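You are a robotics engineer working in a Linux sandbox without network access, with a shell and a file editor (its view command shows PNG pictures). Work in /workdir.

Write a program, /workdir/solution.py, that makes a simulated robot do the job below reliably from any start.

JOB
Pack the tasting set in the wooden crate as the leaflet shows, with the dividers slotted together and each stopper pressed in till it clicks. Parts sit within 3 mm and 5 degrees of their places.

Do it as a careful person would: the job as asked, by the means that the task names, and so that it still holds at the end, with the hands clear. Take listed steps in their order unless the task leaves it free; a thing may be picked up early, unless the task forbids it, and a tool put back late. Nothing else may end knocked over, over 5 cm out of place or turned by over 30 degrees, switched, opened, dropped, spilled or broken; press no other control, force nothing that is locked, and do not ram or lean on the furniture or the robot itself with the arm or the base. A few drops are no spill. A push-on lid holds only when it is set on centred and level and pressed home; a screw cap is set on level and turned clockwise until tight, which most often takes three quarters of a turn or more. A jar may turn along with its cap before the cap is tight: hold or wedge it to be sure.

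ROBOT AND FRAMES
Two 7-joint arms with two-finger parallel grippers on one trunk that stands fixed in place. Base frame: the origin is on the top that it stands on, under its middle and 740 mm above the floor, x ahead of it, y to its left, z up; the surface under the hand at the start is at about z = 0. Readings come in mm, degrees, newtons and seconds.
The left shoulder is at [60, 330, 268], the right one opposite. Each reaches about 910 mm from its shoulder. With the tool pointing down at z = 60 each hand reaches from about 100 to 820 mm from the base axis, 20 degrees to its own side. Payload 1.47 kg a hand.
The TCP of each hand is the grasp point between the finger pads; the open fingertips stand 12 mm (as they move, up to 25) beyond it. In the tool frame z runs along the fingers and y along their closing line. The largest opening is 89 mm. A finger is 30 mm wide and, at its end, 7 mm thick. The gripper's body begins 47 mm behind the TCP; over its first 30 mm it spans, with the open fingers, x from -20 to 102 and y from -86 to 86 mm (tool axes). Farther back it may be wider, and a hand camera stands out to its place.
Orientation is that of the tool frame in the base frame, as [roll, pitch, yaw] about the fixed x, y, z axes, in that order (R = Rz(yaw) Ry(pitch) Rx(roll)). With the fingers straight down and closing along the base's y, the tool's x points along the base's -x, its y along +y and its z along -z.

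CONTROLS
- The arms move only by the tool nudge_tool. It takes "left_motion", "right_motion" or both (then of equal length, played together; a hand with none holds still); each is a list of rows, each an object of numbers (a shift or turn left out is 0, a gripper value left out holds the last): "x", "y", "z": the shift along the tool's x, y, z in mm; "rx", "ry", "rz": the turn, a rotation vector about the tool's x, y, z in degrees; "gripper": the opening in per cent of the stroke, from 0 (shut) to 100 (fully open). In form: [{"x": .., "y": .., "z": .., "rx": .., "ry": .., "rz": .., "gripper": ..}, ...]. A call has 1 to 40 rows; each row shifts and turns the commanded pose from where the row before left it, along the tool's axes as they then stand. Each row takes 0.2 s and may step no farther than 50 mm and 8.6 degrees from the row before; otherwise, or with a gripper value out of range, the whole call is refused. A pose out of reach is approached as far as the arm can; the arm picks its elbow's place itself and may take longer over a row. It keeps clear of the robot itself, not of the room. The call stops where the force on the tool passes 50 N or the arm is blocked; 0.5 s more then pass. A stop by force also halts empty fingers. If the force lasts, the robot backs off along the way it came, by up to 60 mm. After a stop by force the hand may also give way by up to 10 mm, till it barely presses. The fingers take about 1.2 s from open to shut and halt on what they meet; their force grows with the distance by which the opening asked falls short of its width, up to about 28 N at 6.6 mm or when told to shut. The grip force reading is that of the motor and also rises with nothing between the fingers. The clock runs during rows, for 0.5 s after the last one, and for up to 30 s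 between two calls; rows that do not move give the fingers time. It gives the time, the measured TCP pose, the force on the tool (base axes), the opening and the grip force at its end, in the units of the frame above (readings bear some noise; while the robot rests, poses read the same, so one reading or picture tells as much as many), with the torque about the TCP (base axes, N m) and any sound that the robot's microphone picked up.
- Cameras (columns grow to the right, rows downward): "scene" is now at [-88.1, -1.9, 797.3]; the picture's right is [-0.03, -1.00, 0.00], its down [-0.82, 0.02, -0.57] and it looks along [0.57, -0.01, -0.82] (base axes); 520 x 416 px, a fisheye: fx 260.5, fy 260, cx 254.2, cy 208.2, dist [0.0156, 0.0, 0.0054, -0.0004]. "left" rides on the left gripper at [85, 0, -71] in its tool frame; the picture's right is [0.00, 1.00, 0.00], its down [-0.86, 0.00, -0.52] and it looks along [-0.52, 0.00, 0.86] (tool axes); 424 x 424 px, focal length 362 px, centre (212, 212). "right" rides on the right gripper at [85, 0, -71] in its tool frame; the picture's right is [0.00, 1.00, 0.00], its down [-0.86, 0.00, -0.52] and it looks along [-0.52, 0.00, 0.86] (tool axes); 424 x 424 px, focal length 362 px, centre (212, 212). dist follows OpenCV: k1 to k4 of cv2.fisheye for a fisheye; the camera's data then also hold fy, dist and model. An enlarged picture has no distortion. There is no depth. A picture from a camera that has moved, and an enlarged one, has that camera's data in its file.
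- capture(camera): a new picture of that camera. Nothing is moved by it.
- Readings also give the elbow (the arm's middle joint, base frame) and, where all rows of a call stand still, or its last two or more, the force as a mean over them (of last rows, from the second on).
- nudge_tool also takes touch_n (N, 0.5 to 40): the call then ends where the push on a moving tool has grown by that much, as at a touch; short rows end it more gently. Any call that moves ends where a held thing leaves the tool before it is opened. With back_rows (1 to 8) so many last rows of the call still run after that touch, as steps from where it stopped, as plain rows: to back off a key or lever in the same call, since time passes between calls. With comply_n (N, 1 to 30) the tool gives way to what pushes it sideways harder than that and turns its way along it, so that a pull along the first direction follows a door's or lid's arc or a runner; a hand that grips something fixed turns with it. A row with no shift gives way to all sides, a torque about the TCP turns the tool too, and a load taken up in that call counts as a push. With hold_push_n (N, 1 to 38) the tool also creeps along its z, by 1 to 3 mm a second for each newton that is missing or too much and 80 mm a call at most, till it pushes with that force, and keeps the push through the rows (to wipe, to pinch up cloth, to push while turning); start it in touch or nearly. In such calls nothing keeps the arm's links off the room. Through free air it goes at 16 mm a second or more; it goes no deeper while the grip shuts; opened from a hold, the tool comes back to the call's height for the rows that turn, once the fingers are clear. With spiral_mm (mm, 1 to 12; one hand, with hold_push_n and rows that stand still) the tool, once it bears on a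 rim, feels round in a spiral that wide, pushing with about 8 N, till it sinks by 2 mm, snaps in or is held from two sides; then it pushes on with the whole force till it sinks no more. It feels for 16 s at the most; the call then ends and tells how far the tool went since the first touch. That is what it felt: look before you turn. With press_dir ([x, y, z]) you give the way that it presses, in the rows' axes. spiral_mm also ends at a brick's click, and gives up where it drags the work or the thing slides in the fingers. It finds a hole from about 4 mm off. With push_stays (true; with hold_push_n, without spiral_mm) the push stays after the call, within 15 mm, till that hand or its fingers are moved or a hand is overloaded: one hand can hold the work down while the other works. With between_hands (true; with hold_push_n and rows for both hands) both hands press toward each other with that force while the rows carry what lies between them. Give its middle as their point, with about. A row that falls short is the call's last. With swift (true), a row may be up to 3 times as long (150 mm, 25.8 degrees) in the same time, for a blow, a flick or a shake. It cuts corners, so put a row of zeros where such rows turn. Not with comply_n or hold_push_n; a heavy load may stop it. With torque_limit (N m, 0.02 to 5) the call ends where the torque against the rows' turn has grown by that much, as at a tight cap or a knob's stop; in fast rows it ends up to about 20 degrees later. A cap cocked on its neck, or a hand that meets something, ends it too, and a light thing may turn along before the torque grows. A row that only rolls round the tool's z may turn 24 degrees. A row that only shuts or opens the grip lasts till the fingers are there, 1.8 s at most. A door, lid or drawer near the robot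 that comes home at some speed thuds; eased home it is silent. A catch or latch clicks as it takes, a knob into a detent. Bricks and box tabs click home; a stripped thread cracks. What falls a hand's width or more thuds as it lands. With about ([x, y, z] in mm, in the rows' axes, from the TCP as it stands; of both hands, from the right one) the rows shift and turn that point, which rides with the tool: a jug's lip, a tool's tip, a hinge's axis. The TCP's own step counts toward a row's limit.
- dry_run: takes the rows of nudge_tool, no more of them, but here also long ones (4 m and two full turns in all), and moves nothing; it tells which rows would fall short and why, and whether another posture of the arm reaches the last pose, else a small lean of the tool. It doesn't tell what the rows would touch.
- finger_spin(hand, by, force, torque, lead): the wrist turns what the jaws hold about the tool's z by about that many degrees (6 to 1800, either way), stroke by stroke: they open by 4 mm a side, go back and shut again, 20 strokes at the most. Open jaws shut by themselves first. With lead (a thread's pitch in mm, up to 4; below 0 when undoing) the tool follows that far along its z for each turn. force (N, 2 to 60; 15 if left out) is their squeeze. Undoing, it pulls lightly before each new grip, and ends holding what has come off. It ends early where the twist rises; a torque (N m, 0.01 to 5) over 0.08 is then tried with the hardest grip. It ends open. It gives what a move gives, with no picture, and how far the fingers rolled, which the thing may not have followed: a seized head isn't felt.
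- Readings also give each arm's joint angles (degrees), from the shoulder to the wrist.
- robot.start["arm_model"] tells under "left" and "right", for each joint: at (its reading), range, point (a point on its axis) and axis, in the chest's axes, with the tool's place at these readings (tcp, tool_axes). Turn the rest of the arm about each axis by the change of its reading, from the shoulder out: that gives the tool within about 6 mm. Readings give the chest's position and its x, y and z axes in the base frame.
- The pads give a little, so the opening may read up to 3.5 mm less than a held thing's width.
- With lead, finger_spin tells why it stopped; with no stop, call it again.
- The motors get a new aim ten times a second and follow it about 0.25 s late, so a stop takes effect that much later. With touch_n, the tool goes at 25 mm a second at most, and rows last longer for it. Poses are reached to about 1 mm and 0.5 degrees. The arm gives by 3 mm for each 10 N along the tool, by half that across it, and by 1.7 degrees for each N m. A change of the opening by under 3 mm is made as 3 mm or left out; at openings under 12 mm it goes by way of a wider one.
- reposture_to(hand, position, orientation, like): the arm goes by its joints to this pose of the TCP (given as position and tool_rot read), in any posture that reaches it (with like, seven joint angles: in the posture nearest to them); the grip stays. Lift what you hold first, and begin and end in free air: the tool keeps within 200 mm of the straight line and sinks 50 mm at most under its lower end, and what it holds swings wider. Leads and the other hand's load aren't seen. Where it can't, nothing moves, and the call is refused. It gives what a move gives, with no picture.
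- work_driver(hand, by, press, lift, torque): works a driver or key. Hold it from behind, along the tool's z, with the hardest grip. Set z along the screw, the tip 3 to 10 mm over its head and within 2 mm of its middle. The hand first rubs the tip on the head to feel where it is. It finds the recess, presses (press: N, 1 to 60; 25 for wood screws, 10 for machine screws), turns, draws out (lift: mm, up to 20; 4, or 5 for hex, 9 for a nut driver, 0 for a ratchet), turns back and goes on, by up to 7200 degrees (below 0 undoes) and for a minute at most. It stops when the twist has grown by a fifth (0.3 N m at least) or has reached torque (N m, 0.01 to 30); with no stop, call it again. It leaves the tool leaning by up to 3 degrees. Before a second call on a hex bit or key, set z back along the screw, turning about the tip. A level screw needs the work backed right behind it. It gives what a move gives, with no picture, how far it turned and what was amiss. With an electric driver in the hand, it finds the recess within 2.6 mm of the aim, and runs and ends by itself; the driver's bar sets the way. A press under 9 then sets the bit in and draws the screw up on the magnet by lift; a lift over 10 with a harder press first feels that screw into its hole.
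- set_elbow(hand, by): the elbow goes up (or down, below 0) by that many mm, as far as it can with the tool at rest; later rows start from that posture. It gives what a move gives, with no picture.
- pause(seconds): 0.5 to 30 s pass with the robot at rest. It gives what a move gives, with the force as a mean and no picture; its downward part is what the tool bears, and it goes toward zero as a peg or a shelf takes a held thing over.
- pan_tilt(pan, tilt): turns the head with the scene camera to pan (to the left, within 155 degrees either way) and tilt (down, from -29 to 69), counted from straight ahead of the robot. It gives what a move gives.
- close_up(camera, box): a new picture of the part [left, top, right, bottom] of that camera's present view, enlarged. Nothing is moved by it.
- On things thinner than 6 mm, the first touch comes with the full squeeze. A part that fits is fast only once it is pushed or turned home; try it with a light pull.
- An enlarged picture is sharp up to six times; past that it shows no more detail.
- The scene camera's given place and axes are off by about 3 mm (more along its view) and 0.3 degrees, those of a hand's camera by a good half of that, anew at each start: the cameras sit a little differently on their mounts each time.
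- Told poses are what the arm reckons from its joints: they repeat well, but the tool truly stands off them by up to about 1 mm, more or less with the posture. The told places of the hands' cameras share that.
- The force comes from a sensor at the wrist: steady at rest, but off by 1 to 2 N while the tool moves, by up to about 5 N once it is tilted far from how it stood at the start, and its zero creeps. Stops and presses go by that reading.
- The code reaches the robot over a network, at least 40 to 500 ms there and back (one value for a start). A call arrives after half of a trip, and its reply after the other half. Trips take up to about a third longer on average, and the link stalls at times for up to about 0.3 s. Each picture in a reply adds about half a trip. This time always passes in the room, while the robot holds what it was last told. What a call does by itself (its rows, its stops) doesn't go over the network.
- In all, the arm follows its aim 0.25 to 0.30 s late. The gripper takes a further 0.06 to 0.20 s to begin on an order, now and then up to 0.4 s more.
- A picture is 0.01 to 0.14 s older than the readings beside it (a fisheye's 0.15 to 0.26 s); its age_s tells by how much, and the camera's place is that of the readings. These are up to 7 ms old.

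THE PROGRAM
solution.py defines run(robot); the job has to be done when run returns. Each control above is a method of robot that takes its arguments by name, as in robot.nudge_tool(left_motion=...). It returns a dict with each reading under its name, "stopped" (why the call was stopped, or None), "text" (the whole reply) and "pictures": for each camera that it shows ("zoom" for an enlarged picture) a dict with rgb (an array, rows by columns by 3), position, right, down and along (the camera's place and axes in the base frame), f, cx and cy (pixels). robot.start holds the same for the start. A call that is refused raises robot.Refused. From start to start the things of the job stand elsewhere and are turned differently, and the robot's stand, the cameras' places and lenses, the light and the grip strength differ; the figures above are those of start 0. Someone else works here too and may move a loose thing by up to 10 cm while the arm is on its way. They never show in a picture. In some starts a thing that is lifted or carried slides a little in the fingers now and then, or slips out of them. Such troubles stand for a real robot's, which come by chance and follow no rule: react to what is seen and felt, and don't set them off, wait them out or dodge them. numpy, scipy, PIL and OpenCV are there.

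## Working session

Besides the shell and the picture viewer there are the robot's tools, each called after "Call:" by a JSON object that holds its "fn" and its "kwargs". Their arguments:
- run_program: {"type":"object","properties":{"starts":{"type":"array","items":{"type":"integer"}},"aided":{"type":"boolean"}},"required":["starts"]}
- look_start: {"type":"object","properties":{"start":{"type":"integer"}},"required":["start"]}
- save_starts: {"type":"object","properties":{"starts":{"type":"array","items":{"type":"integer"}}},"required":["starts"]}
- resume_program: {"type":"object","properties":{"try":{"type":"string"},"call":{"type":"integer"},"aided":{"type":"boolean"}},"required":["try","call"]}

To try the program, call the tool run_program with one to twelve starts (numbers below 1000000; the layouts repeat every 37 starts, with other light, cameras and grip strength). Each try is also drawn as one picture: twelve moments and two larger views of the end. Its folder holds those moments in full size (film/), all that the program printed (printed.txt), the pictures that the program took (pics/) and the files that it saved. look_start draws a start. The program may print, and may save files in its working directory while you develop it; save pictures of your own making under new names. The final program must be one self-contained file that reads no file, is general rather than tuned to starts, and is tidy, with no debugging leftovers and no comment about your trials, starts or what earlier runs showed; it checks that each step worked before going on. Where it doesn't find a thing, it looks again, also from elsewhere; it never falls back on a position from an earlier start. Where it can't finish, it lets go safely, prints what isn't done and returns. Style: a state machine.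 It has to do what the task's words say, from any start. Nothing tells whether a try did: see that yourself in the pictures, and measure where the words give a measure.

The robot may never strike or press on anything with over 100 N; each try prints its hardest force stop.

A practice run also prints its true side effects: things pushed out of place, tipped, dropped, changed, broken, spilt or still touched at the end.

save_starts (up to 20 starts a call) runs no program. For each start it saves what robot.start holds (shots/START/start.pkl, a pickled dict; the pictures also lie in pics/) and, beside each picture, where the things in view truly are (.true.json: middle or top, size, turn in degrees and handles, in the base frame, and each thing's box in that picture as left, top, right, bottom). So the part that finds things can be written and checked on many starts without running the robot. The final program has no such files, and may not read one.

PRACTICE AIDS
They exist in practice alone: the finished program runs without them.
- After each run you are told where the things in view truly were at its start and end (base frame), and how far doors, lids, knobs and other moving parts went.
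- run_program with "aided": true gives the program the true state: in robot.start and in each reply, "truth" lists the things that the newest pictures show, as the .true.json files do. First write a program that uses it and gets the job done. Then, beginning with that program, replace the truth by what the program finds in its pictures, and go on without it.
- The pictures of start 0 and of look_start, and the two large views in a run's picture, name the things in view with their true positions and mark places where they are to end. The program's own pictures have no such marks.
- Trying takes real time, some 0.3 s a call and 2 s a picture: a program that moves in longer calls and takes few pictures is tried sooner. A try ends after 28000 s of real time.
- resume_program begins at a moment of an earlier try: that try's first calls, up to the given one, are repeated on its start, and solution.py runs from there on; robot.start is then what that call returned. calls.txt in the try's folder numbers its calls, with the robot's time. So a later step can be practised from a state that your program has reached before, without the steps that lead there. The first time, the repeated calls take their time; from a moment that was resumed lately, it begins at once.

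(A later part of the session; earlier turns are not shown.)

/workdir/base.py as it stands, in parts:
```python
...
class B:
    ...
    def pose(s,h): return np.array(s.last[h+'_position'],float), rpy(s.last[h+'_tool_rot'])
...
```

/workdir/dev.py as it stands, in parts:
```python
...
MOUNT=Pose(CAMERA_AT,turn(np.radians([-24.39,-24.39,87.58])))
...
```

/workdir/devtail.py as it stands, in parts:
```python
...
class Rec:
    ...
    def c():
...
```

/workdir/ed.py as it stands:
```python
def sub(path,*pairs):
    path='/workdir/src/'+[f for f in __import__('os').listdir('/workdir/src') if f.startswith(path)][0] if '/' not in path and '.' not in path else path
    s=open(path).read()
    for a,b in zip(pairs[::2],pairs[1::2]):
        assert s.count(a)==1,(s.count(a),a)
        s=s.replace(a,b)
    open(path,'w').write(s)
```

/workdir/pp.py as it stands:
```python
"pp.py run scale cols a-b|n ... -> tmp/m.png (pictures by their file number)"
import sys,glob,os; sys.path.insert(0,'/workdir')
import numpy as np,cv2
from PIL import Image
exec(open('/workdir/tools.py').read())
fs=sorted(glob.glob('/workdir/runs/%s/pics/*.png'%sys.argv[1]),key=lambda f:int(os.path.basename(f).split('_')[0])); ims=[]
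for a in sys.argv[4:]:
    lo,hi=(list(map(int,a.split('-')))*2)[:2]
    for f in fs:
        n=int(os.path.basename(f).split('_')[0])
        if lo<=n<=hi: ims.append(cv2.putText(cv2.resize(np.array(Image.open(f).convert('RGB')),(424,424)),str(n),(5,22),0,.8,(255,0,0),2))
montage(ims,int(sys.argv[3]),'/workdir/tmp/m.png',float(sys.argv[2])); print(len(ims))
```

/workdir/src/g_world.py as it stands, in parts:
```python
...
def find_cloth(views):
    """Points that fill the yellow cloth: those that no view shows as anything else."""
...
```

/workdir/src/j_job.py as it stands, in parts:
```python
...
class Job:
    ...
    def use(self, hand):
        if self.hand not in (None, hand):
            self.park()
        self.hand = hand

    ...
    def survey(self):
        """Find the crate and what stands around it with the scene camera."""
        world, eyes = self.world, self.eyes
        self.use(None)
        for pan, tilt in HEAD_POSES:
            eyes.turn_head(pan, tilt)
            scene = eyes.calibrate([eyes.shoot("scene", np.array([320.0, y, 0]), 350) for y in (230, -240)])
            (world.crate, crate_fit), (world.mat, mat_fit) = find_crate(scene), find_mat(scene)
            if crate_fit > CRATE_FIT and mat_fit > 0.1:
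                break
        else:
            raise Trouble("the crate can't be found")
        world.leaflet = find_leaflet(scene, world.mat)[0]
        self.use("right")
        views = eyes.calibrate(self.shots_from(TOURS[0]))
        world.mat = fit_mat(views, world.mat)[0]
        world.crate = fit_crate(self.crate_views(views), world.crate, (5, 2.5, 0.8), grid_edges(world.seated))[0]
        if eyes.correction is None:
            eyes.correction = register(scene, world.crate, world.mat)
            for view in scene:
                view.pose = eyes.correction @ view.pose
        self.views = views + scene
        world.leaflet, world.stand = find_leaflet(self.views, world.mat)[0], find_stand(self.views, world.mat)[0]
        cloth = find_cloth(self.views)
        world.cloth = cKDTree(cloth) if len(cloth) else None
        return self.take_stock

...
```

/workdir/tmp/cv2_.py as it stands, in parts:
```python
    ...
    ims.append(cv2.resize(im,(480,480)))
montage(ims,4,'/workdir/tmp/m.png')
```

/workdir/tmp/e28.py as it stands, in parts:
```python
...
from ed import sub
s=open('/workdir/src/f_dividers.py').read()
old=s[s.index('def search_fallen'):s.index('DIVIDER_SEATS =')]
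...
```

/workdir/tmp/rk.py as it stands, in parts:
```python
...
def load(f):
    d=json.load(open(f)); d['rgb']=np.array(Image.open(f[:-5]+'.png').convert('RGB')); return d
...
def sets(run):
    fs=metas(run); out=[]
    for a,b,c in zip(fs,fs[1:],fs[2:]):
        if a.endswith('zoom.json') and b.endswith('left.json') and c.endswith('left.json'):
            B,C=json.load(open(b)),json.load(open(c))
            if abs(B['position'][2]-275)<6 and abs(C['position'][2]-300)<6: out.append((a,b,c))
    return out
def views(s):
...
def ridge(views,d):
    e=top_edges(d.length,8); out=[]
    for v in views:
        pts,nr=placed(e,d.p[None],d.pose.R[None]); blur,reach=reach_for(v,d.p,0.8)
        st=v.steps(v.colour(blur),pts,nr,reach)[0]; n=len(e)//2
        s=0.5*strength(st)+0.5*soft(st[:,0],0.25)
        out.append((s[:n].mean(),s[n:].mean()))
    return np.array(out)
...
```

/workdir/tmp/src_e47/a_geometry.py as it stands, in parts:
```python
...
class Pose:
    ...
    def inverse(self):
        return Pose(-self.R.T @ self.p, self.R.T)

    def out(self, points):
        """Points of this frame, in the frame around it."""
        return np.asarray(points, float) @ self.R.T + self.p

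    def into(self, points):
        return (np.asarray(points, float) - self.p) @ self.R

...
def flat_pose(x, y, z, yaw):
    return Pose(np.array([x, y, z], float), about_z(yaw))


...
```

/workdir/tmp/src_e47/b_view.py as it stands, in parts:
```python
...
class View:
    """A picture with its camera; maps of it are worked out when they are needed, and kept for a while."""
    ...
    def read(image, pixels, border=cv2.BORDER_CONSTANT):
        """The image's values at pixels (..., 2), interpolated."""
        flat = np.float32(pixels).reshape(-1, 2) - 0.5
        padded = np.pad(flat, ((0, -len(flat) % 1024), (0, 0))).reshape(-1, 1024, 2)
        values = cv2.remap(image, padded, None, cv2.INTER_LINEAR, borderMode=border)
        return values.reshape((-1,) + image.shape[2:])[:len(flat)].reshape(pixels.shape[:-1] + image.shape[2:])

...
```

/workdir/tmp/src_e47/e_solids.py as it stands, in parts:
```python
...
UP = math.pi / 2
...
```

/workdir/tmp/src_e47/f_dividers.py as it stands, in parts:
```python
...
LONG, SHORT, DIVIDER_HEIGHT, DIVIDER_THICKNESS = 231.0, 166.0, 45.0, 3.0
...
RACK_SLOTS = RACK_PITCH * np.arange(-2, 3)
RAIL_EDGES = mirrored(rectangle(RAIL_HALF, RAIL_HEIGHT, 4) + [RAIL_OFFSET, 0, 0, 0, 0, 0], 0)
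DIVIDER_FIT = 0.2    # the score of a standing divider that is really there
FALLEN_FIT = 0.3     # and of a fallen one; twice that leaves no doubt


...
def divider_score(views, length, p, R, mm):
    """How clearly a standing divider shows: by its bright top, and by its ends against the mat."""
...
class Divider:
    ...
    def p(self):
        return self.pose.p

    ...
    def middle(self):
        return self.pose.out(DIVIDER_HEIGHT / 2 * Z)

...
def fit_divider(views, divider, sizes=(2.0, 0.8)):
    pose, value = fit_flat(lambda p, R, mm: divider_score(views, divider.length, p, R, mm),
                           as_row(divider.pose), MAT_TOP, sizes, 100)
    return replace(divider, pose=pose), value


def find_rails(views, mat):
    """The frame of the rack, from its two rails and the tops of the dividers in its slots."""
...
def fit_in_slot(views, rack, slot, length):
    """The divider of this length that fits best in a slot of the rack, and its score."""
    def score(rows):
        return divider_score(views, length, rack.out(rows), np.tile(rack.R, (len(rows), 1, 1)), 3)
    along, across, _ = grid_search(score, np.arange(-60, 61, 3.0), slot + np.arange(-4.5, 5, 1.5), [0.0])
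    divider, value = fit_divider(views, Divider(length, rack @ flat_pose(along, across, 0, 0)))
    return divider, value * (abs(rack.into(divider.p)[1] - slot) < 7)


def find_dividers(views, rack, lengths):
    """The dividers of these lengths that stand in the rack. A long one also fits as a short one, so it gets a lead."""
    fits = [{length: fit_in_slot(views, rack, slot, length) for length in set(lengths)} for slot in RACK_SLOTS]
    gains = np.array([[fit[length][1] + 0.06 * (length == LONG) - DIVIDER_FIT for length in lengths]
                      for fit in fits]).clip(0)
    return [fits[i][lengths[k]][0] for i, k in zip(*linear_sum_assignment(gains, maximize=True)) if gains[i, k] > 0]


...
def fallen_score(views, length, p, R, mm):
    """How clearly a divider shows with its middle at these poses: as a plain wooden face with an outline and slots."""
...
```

```bash
cd /workdir && cat > tmp/rk2.py <<'EOF'
exec(open('/workdir/tmp/rk.py').read().split("if __name__")[0])
np.set_printoptions(precision=2,suppress=True,linewidth=170)
for n in (288,375,376):
    for f in glob.glob('/workdir/runs/051_start271/pics/%d_left.json'%n):
        v=View(load(f)); t=v.pose@MOUNT.inverse(); print(n,t.p,np.degrees(t.yaw))
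for s in sets('051_start271')[1:4]:
    V=views(s); c=V[1].pose.p
    rack=find_rails(V,flat_pose(c[0],c[1]+125-265,0,-UP))
    for slot in RACK_SLOTS[2:]:
        d,q=fit_in_slot(V,rack,slot,LONG)
        f=[fallen_score([v],d.length,d.middle[None],d.pose.R[None],1.5)[0] for v in V]
        print(slot,d.p,rack.into(d.p),'q%.2f'%q,'each',np.array([divider_score([v],d.length,d.p[None],d.pose.R[None],0.8)[0] for v in V]),'face',np.array(f),'ridge',ridge(V,d).ravel())
EOF
python3 tmp/rk2.py; grep -h " div " runs/04[6-8]*/log.txt | sed 's/.* q \(\[[^]]*\]\).*/\1/' | tr -d '[]' | sed 's/np.float[0-9]*(//g;s/)//g' | awk -F, '{print ($1>$2?$1:$2), $1, $2}' | sort -n | head -12
```

```text
288 [401.38 396.23 127.81] 89.75293044212178
0.0 [360.15 424.88   9.  ] [-34.24  -1.94   0.  ] q0.34 each [0.34 0.34 0.32] face [ 0.15  0.11 -0.01] ridge [0.3  0.54 0.48 0.5  0.43 0.53]
40.0 [400.83 397.36   9.  ] [-6.81 38.8   0.  ] q0.14 each [0.05 0.29 0.07] face [-0.13  0.22 -0.1 ] ridge [0.04 0.08 0.46 0.07 0.01 0.11]
80.0 [427.54 447.9    9.  ] [-57.4  65.4   0. ] q0.00 each [0.12 0.16 0.05] face [-0.45 -0.34 -0.43] ridge [0.08 0.07 0.14 0.14 0.1  0.07]
0.0 [360.05 421.93   9.  ] [-31.55  -1.79   0.  ] q0.32 each [0.27 0.38 0.32] face [0.01 0.07 0.04] ridge [0.32 0.53 0.51 0.5  0.45 0.55]
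40.0 [400.79 397.01   9.  ] [-6.71 39.    0.  ] q0.14 each [0.06 0.29 0.07] face [-0.14  0.2  -0.11] ridge [0.04 0.07 0.47 0.08 0.01 0.11]
80.0 [427.6  448.06   9.  ] [-57.81  65.7    0.  ] q0.00 each [0.11 0.18 0.05] face [-0.44 -0.34 -0.49] ridge [0.09 0.07 0.16 0.16 0.1  0.07]
0.0 [359.98 422.1    9.  ] [-31.39  -1.95   0.  ] q0.34 each [0.33 0.37 0.32] face [0.15 0.08 0.02] ridge [0.28 0.54 0.51 0.5  0.44 0.55]
40.0 [400.45 397.37   9.  ] [-6.69 38.53  0.  ] q0.14 each [0.06 0.29 0.07] face [-0.14  0.21 -0.11] ridge [0.04 0.09 0.47 0.06 0.01 0.1 ]
80.0 [427.42 447.76   9.  ] [-57.09  65.47   0.  ] q0.00 each [0.12 0.16 0.05] face [-0.44 -0.35 -0.5 ] ridge [0.08 0.09 0.15 0.13 0.1  0.07]
 0.42 0.41  0.42
0.43 0.43  0.42
 0.44 0.27  0.44
 0.44 0.28  0.44
 0.44 0.36  0.44
 0.44 0.36  0.44
 0.44 0.38  0.44
 0.45 0.36  0.45
 0.45 0.38  0.45
 0.46 0.34  0.46
 0.46 0.35  0.46
0.46 0.46  0.44
```

```bash
cd /workdir && cat > tmp/rk3.py <<'EOF'
exec(open('/workdir/tmp/rk.py').read().split("if __name__")[0])
np.set_printoptions(precision=2,suppress=True,linewidth=170)
runs=sorted(os.listdir('/workdir/runs')); runs=[r for r in runs if r>='036']
part=int(sys.argv[1]); out=[]
for k,run in enumerate(runs):
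    if k%2!=part: continue
    try: S=sets(run)
    except Exception as e: continue
    for j,s in enumerate(S[:3]):
        if j==0 and k%6>1: continue
        try:
            V=views(s); c=V[1].pose.p
        except Exception as e: continue
        rack=find_rails(V,flat_pose(c[0],c[1]+125-265,0,-UP))
        for slot in RACK_SLOTS:
            row=[]
            for L in (LONG,SHORT):
                d,q=fit_in_slot(V,rack,slot,L)
                row+=[q,divider_score(V[1:],L,d.p[None],d.pose.R[None],0.8)[0],fallen_score(V[1:],L,d.middle[None],d.pose.R[None],1.5)[0],rack.into(d.p)[0]]
            out.append((run,os.path.basename(s[1]),j,slot,row))
    pickle.dump(out,open('/workdir/tmp/rk3_%d.pkl'%part,'wb'))
EOF
(timeout 200 python3 tmp/rk3.py 0 & timeout 200 python3 tmp/rk3.py 1; wait); python3 - <<'EOF'
import pickle,numpy as np
np.set_printoptions(precision=2,suppress=True,linewidth=170)
D=pickle.load(open('/workdir/tmp/rk3_0.pkl','rb'))+pickle.load(open('/workdir/tmp/rk3_1.pkl','rb'))
print(len(D)//5,'sets')
A=np.array([d[4] for d in D])
import matplotlib; matplotlib.use('Agg'); import matplotlib.pyplot as plt
f,a=plt.subplots(1,3,figsize=(18,6)); c=[d[3] for d in D]
a[0].scatter(A[:,0],A[:,2],c=c,s=12); a[0].set_title('LONG q vs face'); a[1].scatter(A[:,4],A[:,6],c=c,s=12); a[1].set_title('SHORT q vs face')
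a[2].scatter(A[:,0]-A[:,4],A[:,2]-A[:,6],c=c,s=12); a[2].set_title('diff')
for x in a: x.grid()
plt.tight_layout(); plt.savefig('/workdir/tmp/m.png',dpi=80)
EOF
```

```text
56 setsTraceback (most recent call last):
  File "<stdin>", line 6, in <module>
ModuleNotFoundError: No module named 'matplotlib'
```

View /workdir/tmp/m.png

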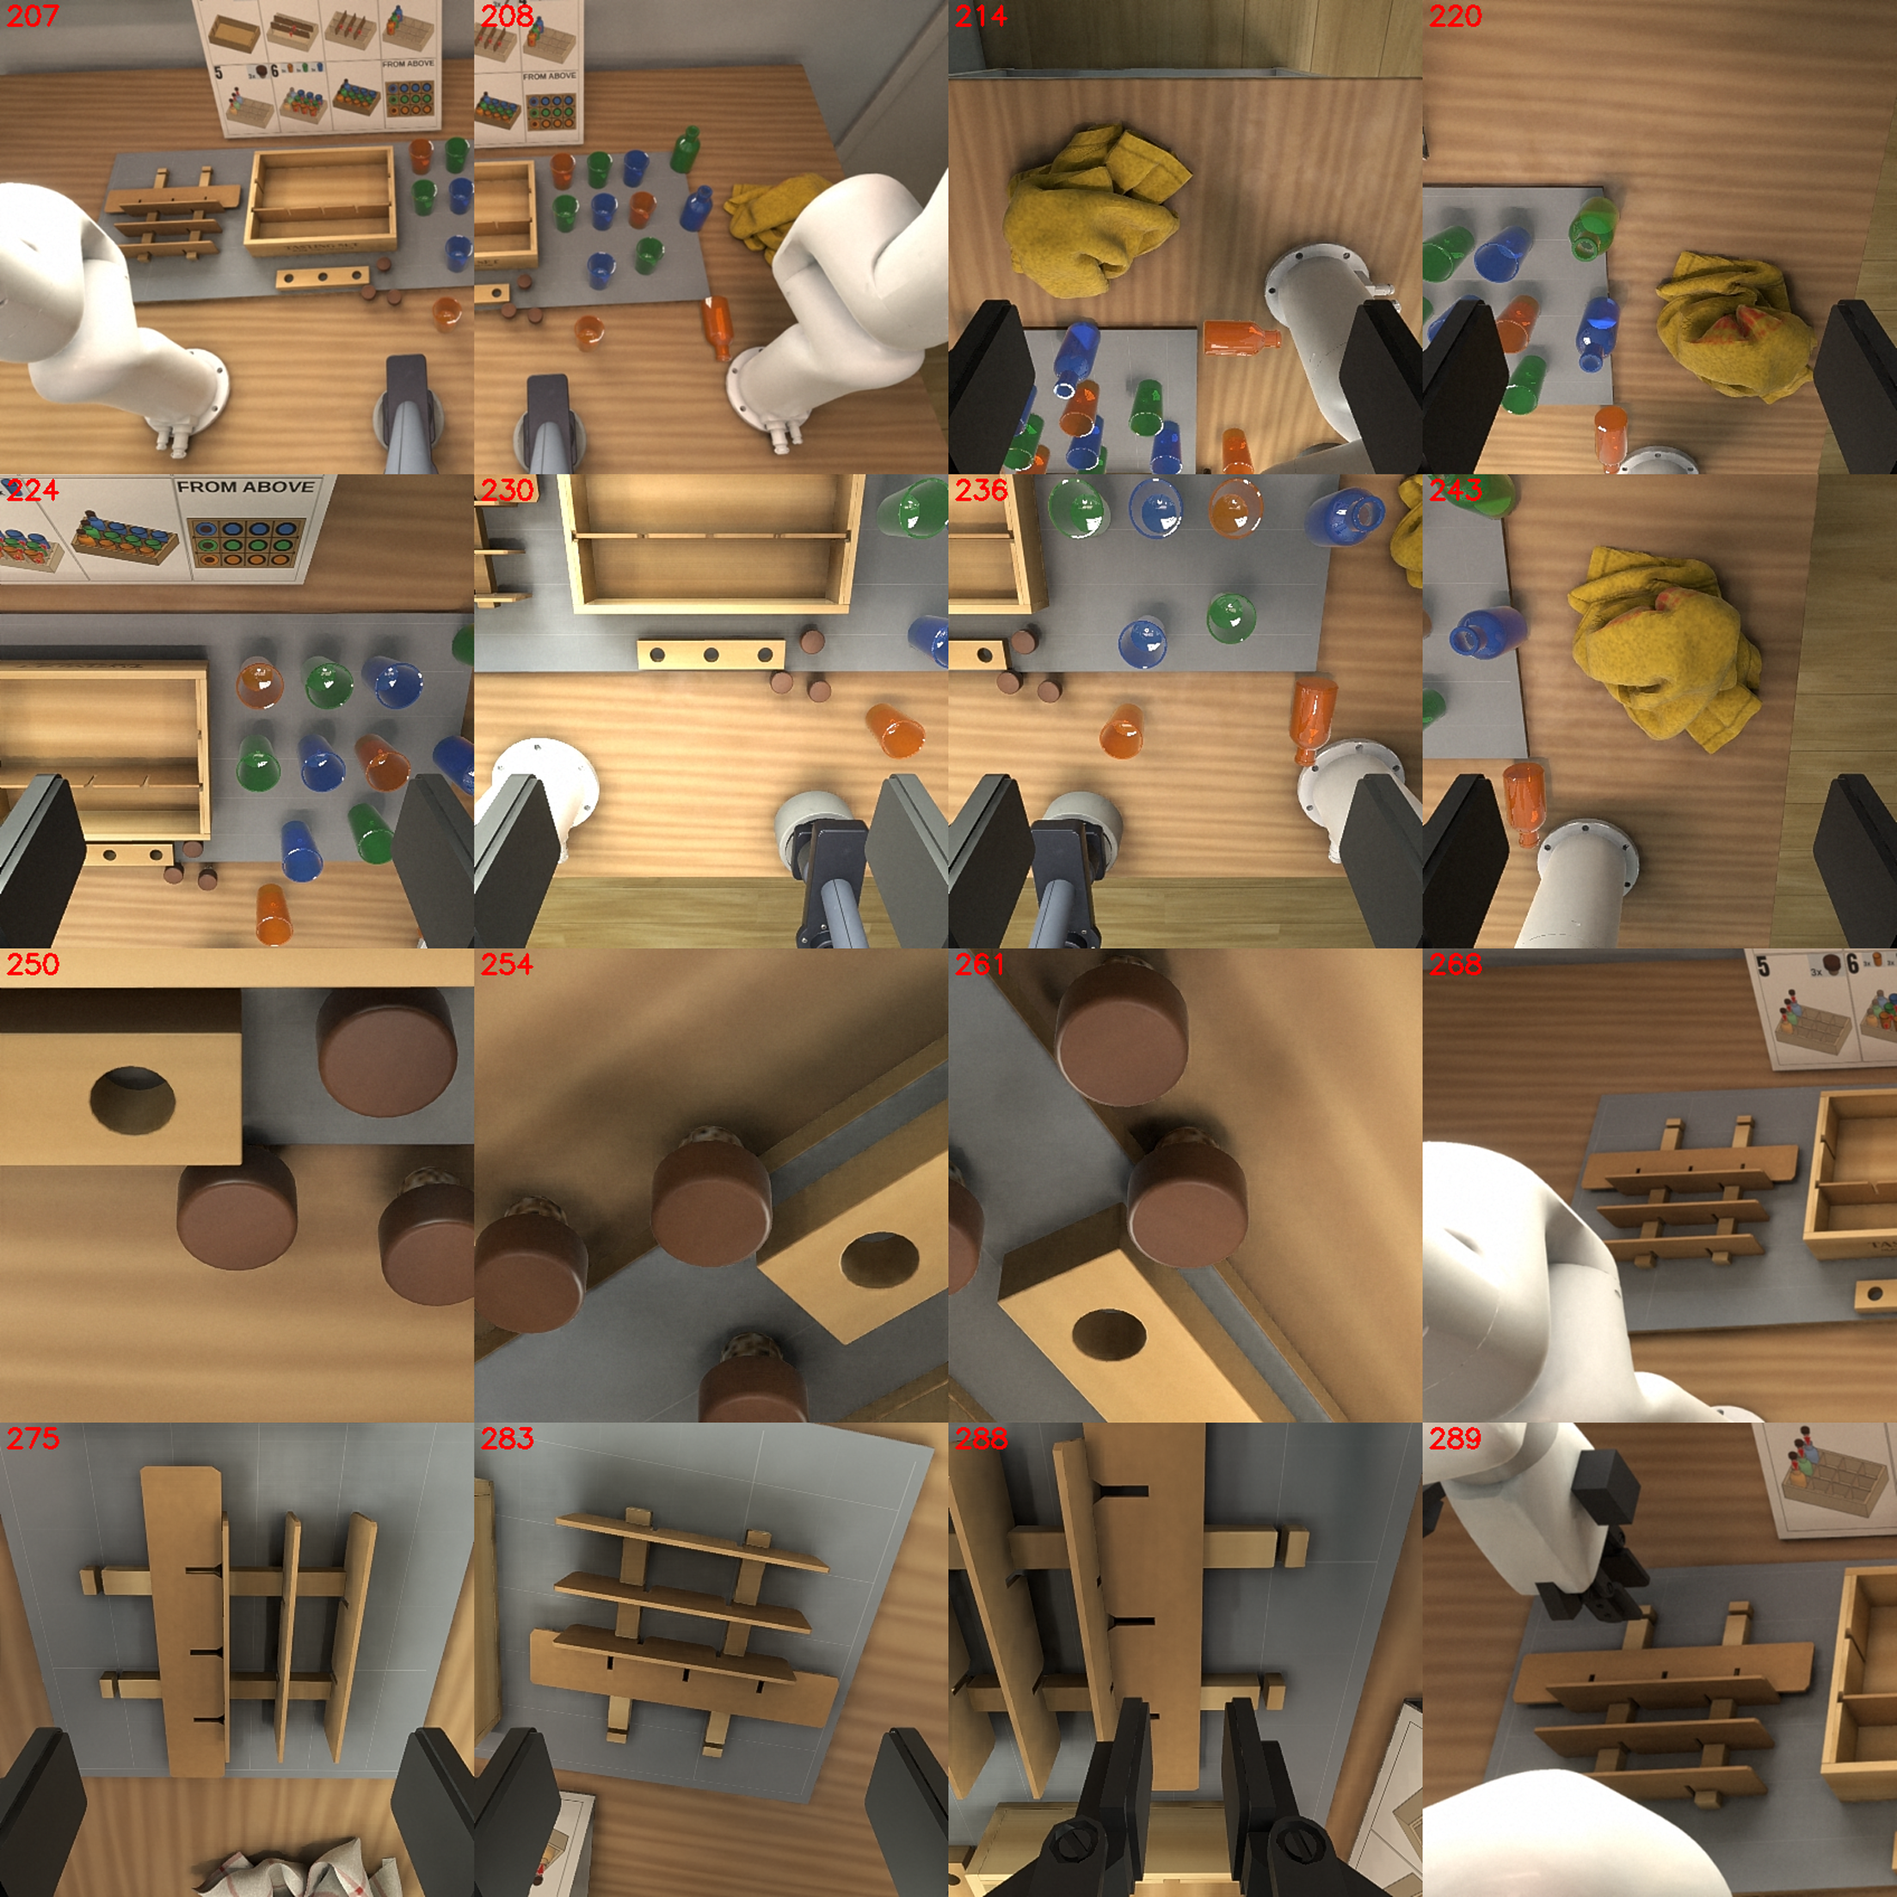

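```bash
cd /workdir && python3 - <<'EOF'
import pickle,numpy as np
np.set_printoptions(precision=2,suppress=True,linewidth=170)
D=pickle.load(open('/workdir/tmp/rk3_0.pkl','rb'))+pickle.load(open('/workdir/tmp/rk3_1.pkl','rb'))
A=np.array([d[4] for d in D]); slot=np.array([d[3] for d in D])
mL=A[:,0]+0.5*A[:,2]; mS=A[:,4]+0.5*A[:,6]
best=np.maximum(mL,mS); print('best combined',np.sort(best).round(2))
real=best>0.4
for name,sel in (('short slots',real&(slot<=0)),('long slots',real&(slot>0)),('empty',~real)):
    print(name,sel.sum())
    for lab,v in (('qL',A[:,0]),('faceL',A[:,2]),('qS',A[:,4]),('faceS',A[:,6]),('dq',A[:,0]-A[:,4]),('dm',mL-mS),('mL',mL),('mS',mS)):
        print('  ',lab,np.percentile(v[sel],[0,2,10,50,90,98,100]))
for d,b,l,s in zip(D,best,mL,mS):
    if 0.13<b<0.55 or (b>0.4 and abs(l-s)<0.1): print(d[:4],np.array(d[4]))
EOF
```

```text
best combined [-0.21 -0.21 -0.2  -0.2  -0.2  -0.2  -0.2  -0.2  -0.19 -0.19 -0.19 -0.19 -0.18 -0.18 -0.17 -0.17 -0.17 -0.16 -0.15 -0.14 -0.14 -0.14 -0.13 -0.13 -0.12 -0.12 -0.11 -0.1
 -0.08 -0.08 -0.08 -0.08  0.16  0.16  0.17  0.2   0.23  0.46  0.59  0.6   0.6   0.6   0.61  0.61  0.61  0.61  0.61  0.61  0.62  0.62  0.62  0.62  0.63  0.63  0.64  0.64
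  0.64  0.64  0.64  0.64  0.64  0.64  0.64  0.64  0.64  0.64  0.65  0.65  0.65  0.65  0.65  0.65  0.65  0.65  0.65  0.65  0.65  0.65  0.65  0.65  0.65  0.66  0.66  0.66
  0.66  0.66  0.66  0.66  0.66  0.66  0.66  0.67  0.67  0.67  0.67  0.67  0.67  0.67  0.67  0.67  0.67  0.68  0.68  0.68  0.68  0.68  0.68  0.68  0.68  0.68  0.68  0.68
  0.69  0.69  0.69  0.69  0.69  0.69  0.69  0.69  0.69  0.69  0.69  0.69  0.69  0.69  0.69  0.69  0.69  0.7   0.7   0.7   0.7   0.7   0.7   0.7   0.7   0.7   0.7   0.7
  0.7   0.7   0.7   0.7   0.7   0.7   0.7   0.7   0.7   0.71  0.71  0.71  0.71  0.71  0.71  0.71  0.71  0.71  0.71  0.71  0.71  0.71  0.71  0.71  0.71  0.72  0.72  0.72
  0.72  0.72  0.72  0.72  0.72  0.72  0.72  0.72  0.72  0.72  0.72  0.72  0.72  0.72  0.72  0.72  0.72  0.73  0.73  0.73  0.73  0.73  0.73  0.73  0.73  0.73  0.73  0.74
  0.74  0.74  0.74  0.74  0.74  0.74  0.74  0.74  0.74  0.75  0.75  0.75  0.75  0.75  0.75  0.75  0.75  0.75  0.75  0.75  0.75  0.75  0.75  0.75  0.75  0.75  0.75  0.75
  0.76  0.76  0.76  0.76  0.76  0.76  0.76  0.77  0.77  0.77  0.77  0.77  0.77  0.77  0.77  0.77  0.77  0.77  0.77  0.78  0.78  0.78  0.78  0.78  0.78  0.78  0.78  0.78
  0.78  0.78  0.78  0.78  0.79  0.79  0.79  0.79  0.79  0.79  0.79  0.79  0.8   0.8   0.8   0.8   0.81  0.81  0.81  0.81  0.81  0.82  0.82  0.82  0.85  0.86  0.86  0.9 ]
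short slots 161
   qL [0.24 0.24 0.26 0.31 0.38 0.4  0.44]
   faceL [-0.04 -0.02  0.02  0.08  0.12  0.14  0.16]
   qS [0.33 0.35 0.36 0.43 0.52 0.57 0.61]
   faceS [0.4  0.47 0.5  0.55 0.59 0.62 0.64]
   dq [-0.2  -0.17 -0.15 -0.12 -0.1  -0.1  -0.09]
   dm [-0.47 -0.43 -0.4  -0.36 -0.32 -0.3  -0.28]
   mL [0.24 0.27 0.29 0.35 0.41 0.44 0.49]
   mS [0.59 0.61 0.64 0.71 0.79 0.82 0.9 ]
long slots 82
   qL [0.27 0.27 0.3  0.38 0.47 0.51 0.53]
   faceL [0.33 0.54 0.57 0.65 0.75 0.79 0.8 ]
   qS [0.25 0.27 0.31 0.39 0.46 0.51 0.54]
   faceS [0.25 0.3  0.32 0.37 0.44 0.48 0.52]
   dq [-0.02 -0.02 -0.01  0.    0.02  0.03  0.03]
   dm [0.03 0.08 0.1  0.14 0.19 0.22 0.24]
   mL [0.46 0.6  0.64 0.71 0.78 0.81 0.86]
   mS [0.43 0.44 0.49 0.57 0.65 0.7  0.75]
empty 37
   qL [0.   0.   0.   0.   0.11 0.14 0.14]
   faceL [-0.45 -0.44 -0.42 -0.39 -0.13  0.06  0.07]
   qS [0.   0.   0.   0.   0.12 0.15 0.15]
   faceS [-0.46 -0.46 -0.42 -0.4  -0.06  0.24  0.32]
   dq [-0.09 -0.08 -0.07  0.    0.    0.05  0.12]
   dm [-0.19 -0.13 -0.07 -0.01  0.03  0.05  0.06]
   mL [-0.23 -0.22 -0.21 -0.19  0.04  0.17  0.18]
   mS [-0.23 -0.23 -0.21 -0.15  0.12  0.21  0.23]
('037_start146', '208_left.json', 1, np.float64(80.0)) [ 0.3   0.39  0.33 -7.81  0.31  0.39  0.25 22.25]
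('038_start168', '185_left.json', 0, np.float64(40.0)) [ 0.51  0.56  0.59 -7.81  0.52  0.55  0.4  24.4 ]
('040_start187', '230_left.json', 1, np.float64(80.0)) [ 0.14  0.14  0.07 -7.01  0.15  0.14  0.11 25.71]
('041_start185', '290_left.json', 1, np.float64(40.0)) [ 0.4   0.45  0.55 -7.56  0.41  0.47  0.35 21.87]
('044_start224', '136_left.json', 0, np.float64(40.0)) [ 0.5   0.49  0.57 -7.67  0.5   0.5   0.39 24.54]
('046_start242', '138_left.json', 0, np.float64(40.0)) [ 0.45  0.49  0.65 -7.71  0.46  0.5   0.43 24.47]
('048_start260', '130_left.json', 0, np.float64(40.0)) [ 0.44  0.48  0.56 -7.92  0.46  0.49  0.33 24.46]
('051_start271', '275_left.json', 1, np.float64(40.0)) [ 0.14  0.18  0.06 -6.81  0.15  0.19 -0.06 25.66]
('051_start271', '370_left.json', 2, np.float64(40.0)) [ 0.14  0.18  0.04 -6.71  0.15  0.2  -0.06 25.74]
('037_start142', '137_left.json', 0, np.float64(40.0)) [ 0.49  0.56  0.58 -7.46  0.51  0.55  0.36 24.83]
('043_start198', '126_left.json', 0, np.float64(80.0)) [ 0.31  0.32  0.58 -8.52  0.31  0.35  0.41 23.77]
('043_start221', '146_left.json', 0, np.float64(40.0)) [ 0.43  0.54  0.62 -7.34  0.43  0.51  0.44 23.09]
('045_start235', '374_left.json', 1, np.float64(-80.0)) [  0.1    0.11  -0.12 -32.03   0.13   0.16   0.21   2.57]
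('045_start235', '374_left.json', 1, np.float64(-40.0)) [  0.12   0.08  -0.14 -31.08   0.     0.13   0.32   4.42]
```

```bash
cd /workdir && cp -r src tmp/src_e48 && cat > tmp/e49.py <<'EOF'
from ed import sub
import re
for part in ('f_dividers',):
    f='/workdir/src/%s.py'%part; s=open(f).read(); open(f,'w').write(s.replace('fallen_score','face_score'))
sub('f','''DIVIDER_FIT = 0.2    # the score of a standing divider that is really there
''','''DIVIDER_FIT = 0.2    # the score of a standing divider that is really there
RACK_FIT = 0.33      # the same, with its face counted in
''','''    divider, value = fit_divider(views, Divider(length, rack @ flat_pose(along, across, 0, 0)))
''','''    divider, value = fit_divider(views, Divider(length, rack @ flat_pose(along, across, 0, 0)))
    value += 0.5 * face_score(views, length, divider.middle[None], divider.pose.R[None], 1.5)[0]
''','''    gains = np.array([[fit[length][1] + 0.06 * (length == LONG) - DIVIDER_FIT for length in lengths]
                      for fit in fits]).clip(0)
''','''    values = np.array([[fit[length][1] for length in lengths] for fit in fits])
    gains = (values + 0.12 * np.equal(lengths, LONG)) * (values > RACK_FIT)
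''')
sub('j','cloth = find_cloth(self.views)','cloth = find_cloth(views)')
EOF
PYTHONPATH=. python3 tmp/e49.py; grep -n "fallen_score" src/* devtail.py; ls runs/051_start270/pics | grep png | sort -n | sed -n 45,100p | tr '\n' ' '; python3 pp.py 051_start270 0.9 5 400-640
```

```text
293_left.png 299_left.png 300_zoom.png 328_left.png 329_zoom.png 337_left.png 344_left.png 345_zoom.png 375_right.png 385_right.png 392_right.png 393_zoom.png 402_right.png 403_zoom.png 410_right.png 411_zoom.png 422_zoom.png 423_zoom.png 429_right.png 433_right.png 438_right.png 443_right.png 449_right.png 455_right.png 460_zoom.png 466_zoom.png 473_zoom.png 478_right.png 486_right.png 491_right.png 519_zoom.png 520_zoom.png 526_right.png 531_right.png 537_right.png 542_right.png 548_right.png 555_right.png 562_zoom.png 568_zoom.png 574_zoom.png 578_zoom.png 583_zoom.png 589_zoom.png 595_right.png 596_zoom.png 603_zoom.png 604_zoom.png 610_right.png 617_right.png 623_right.png 628_right.png 634_right.png 640_right.png 645_zoom.png 652_zoom.png 42
```

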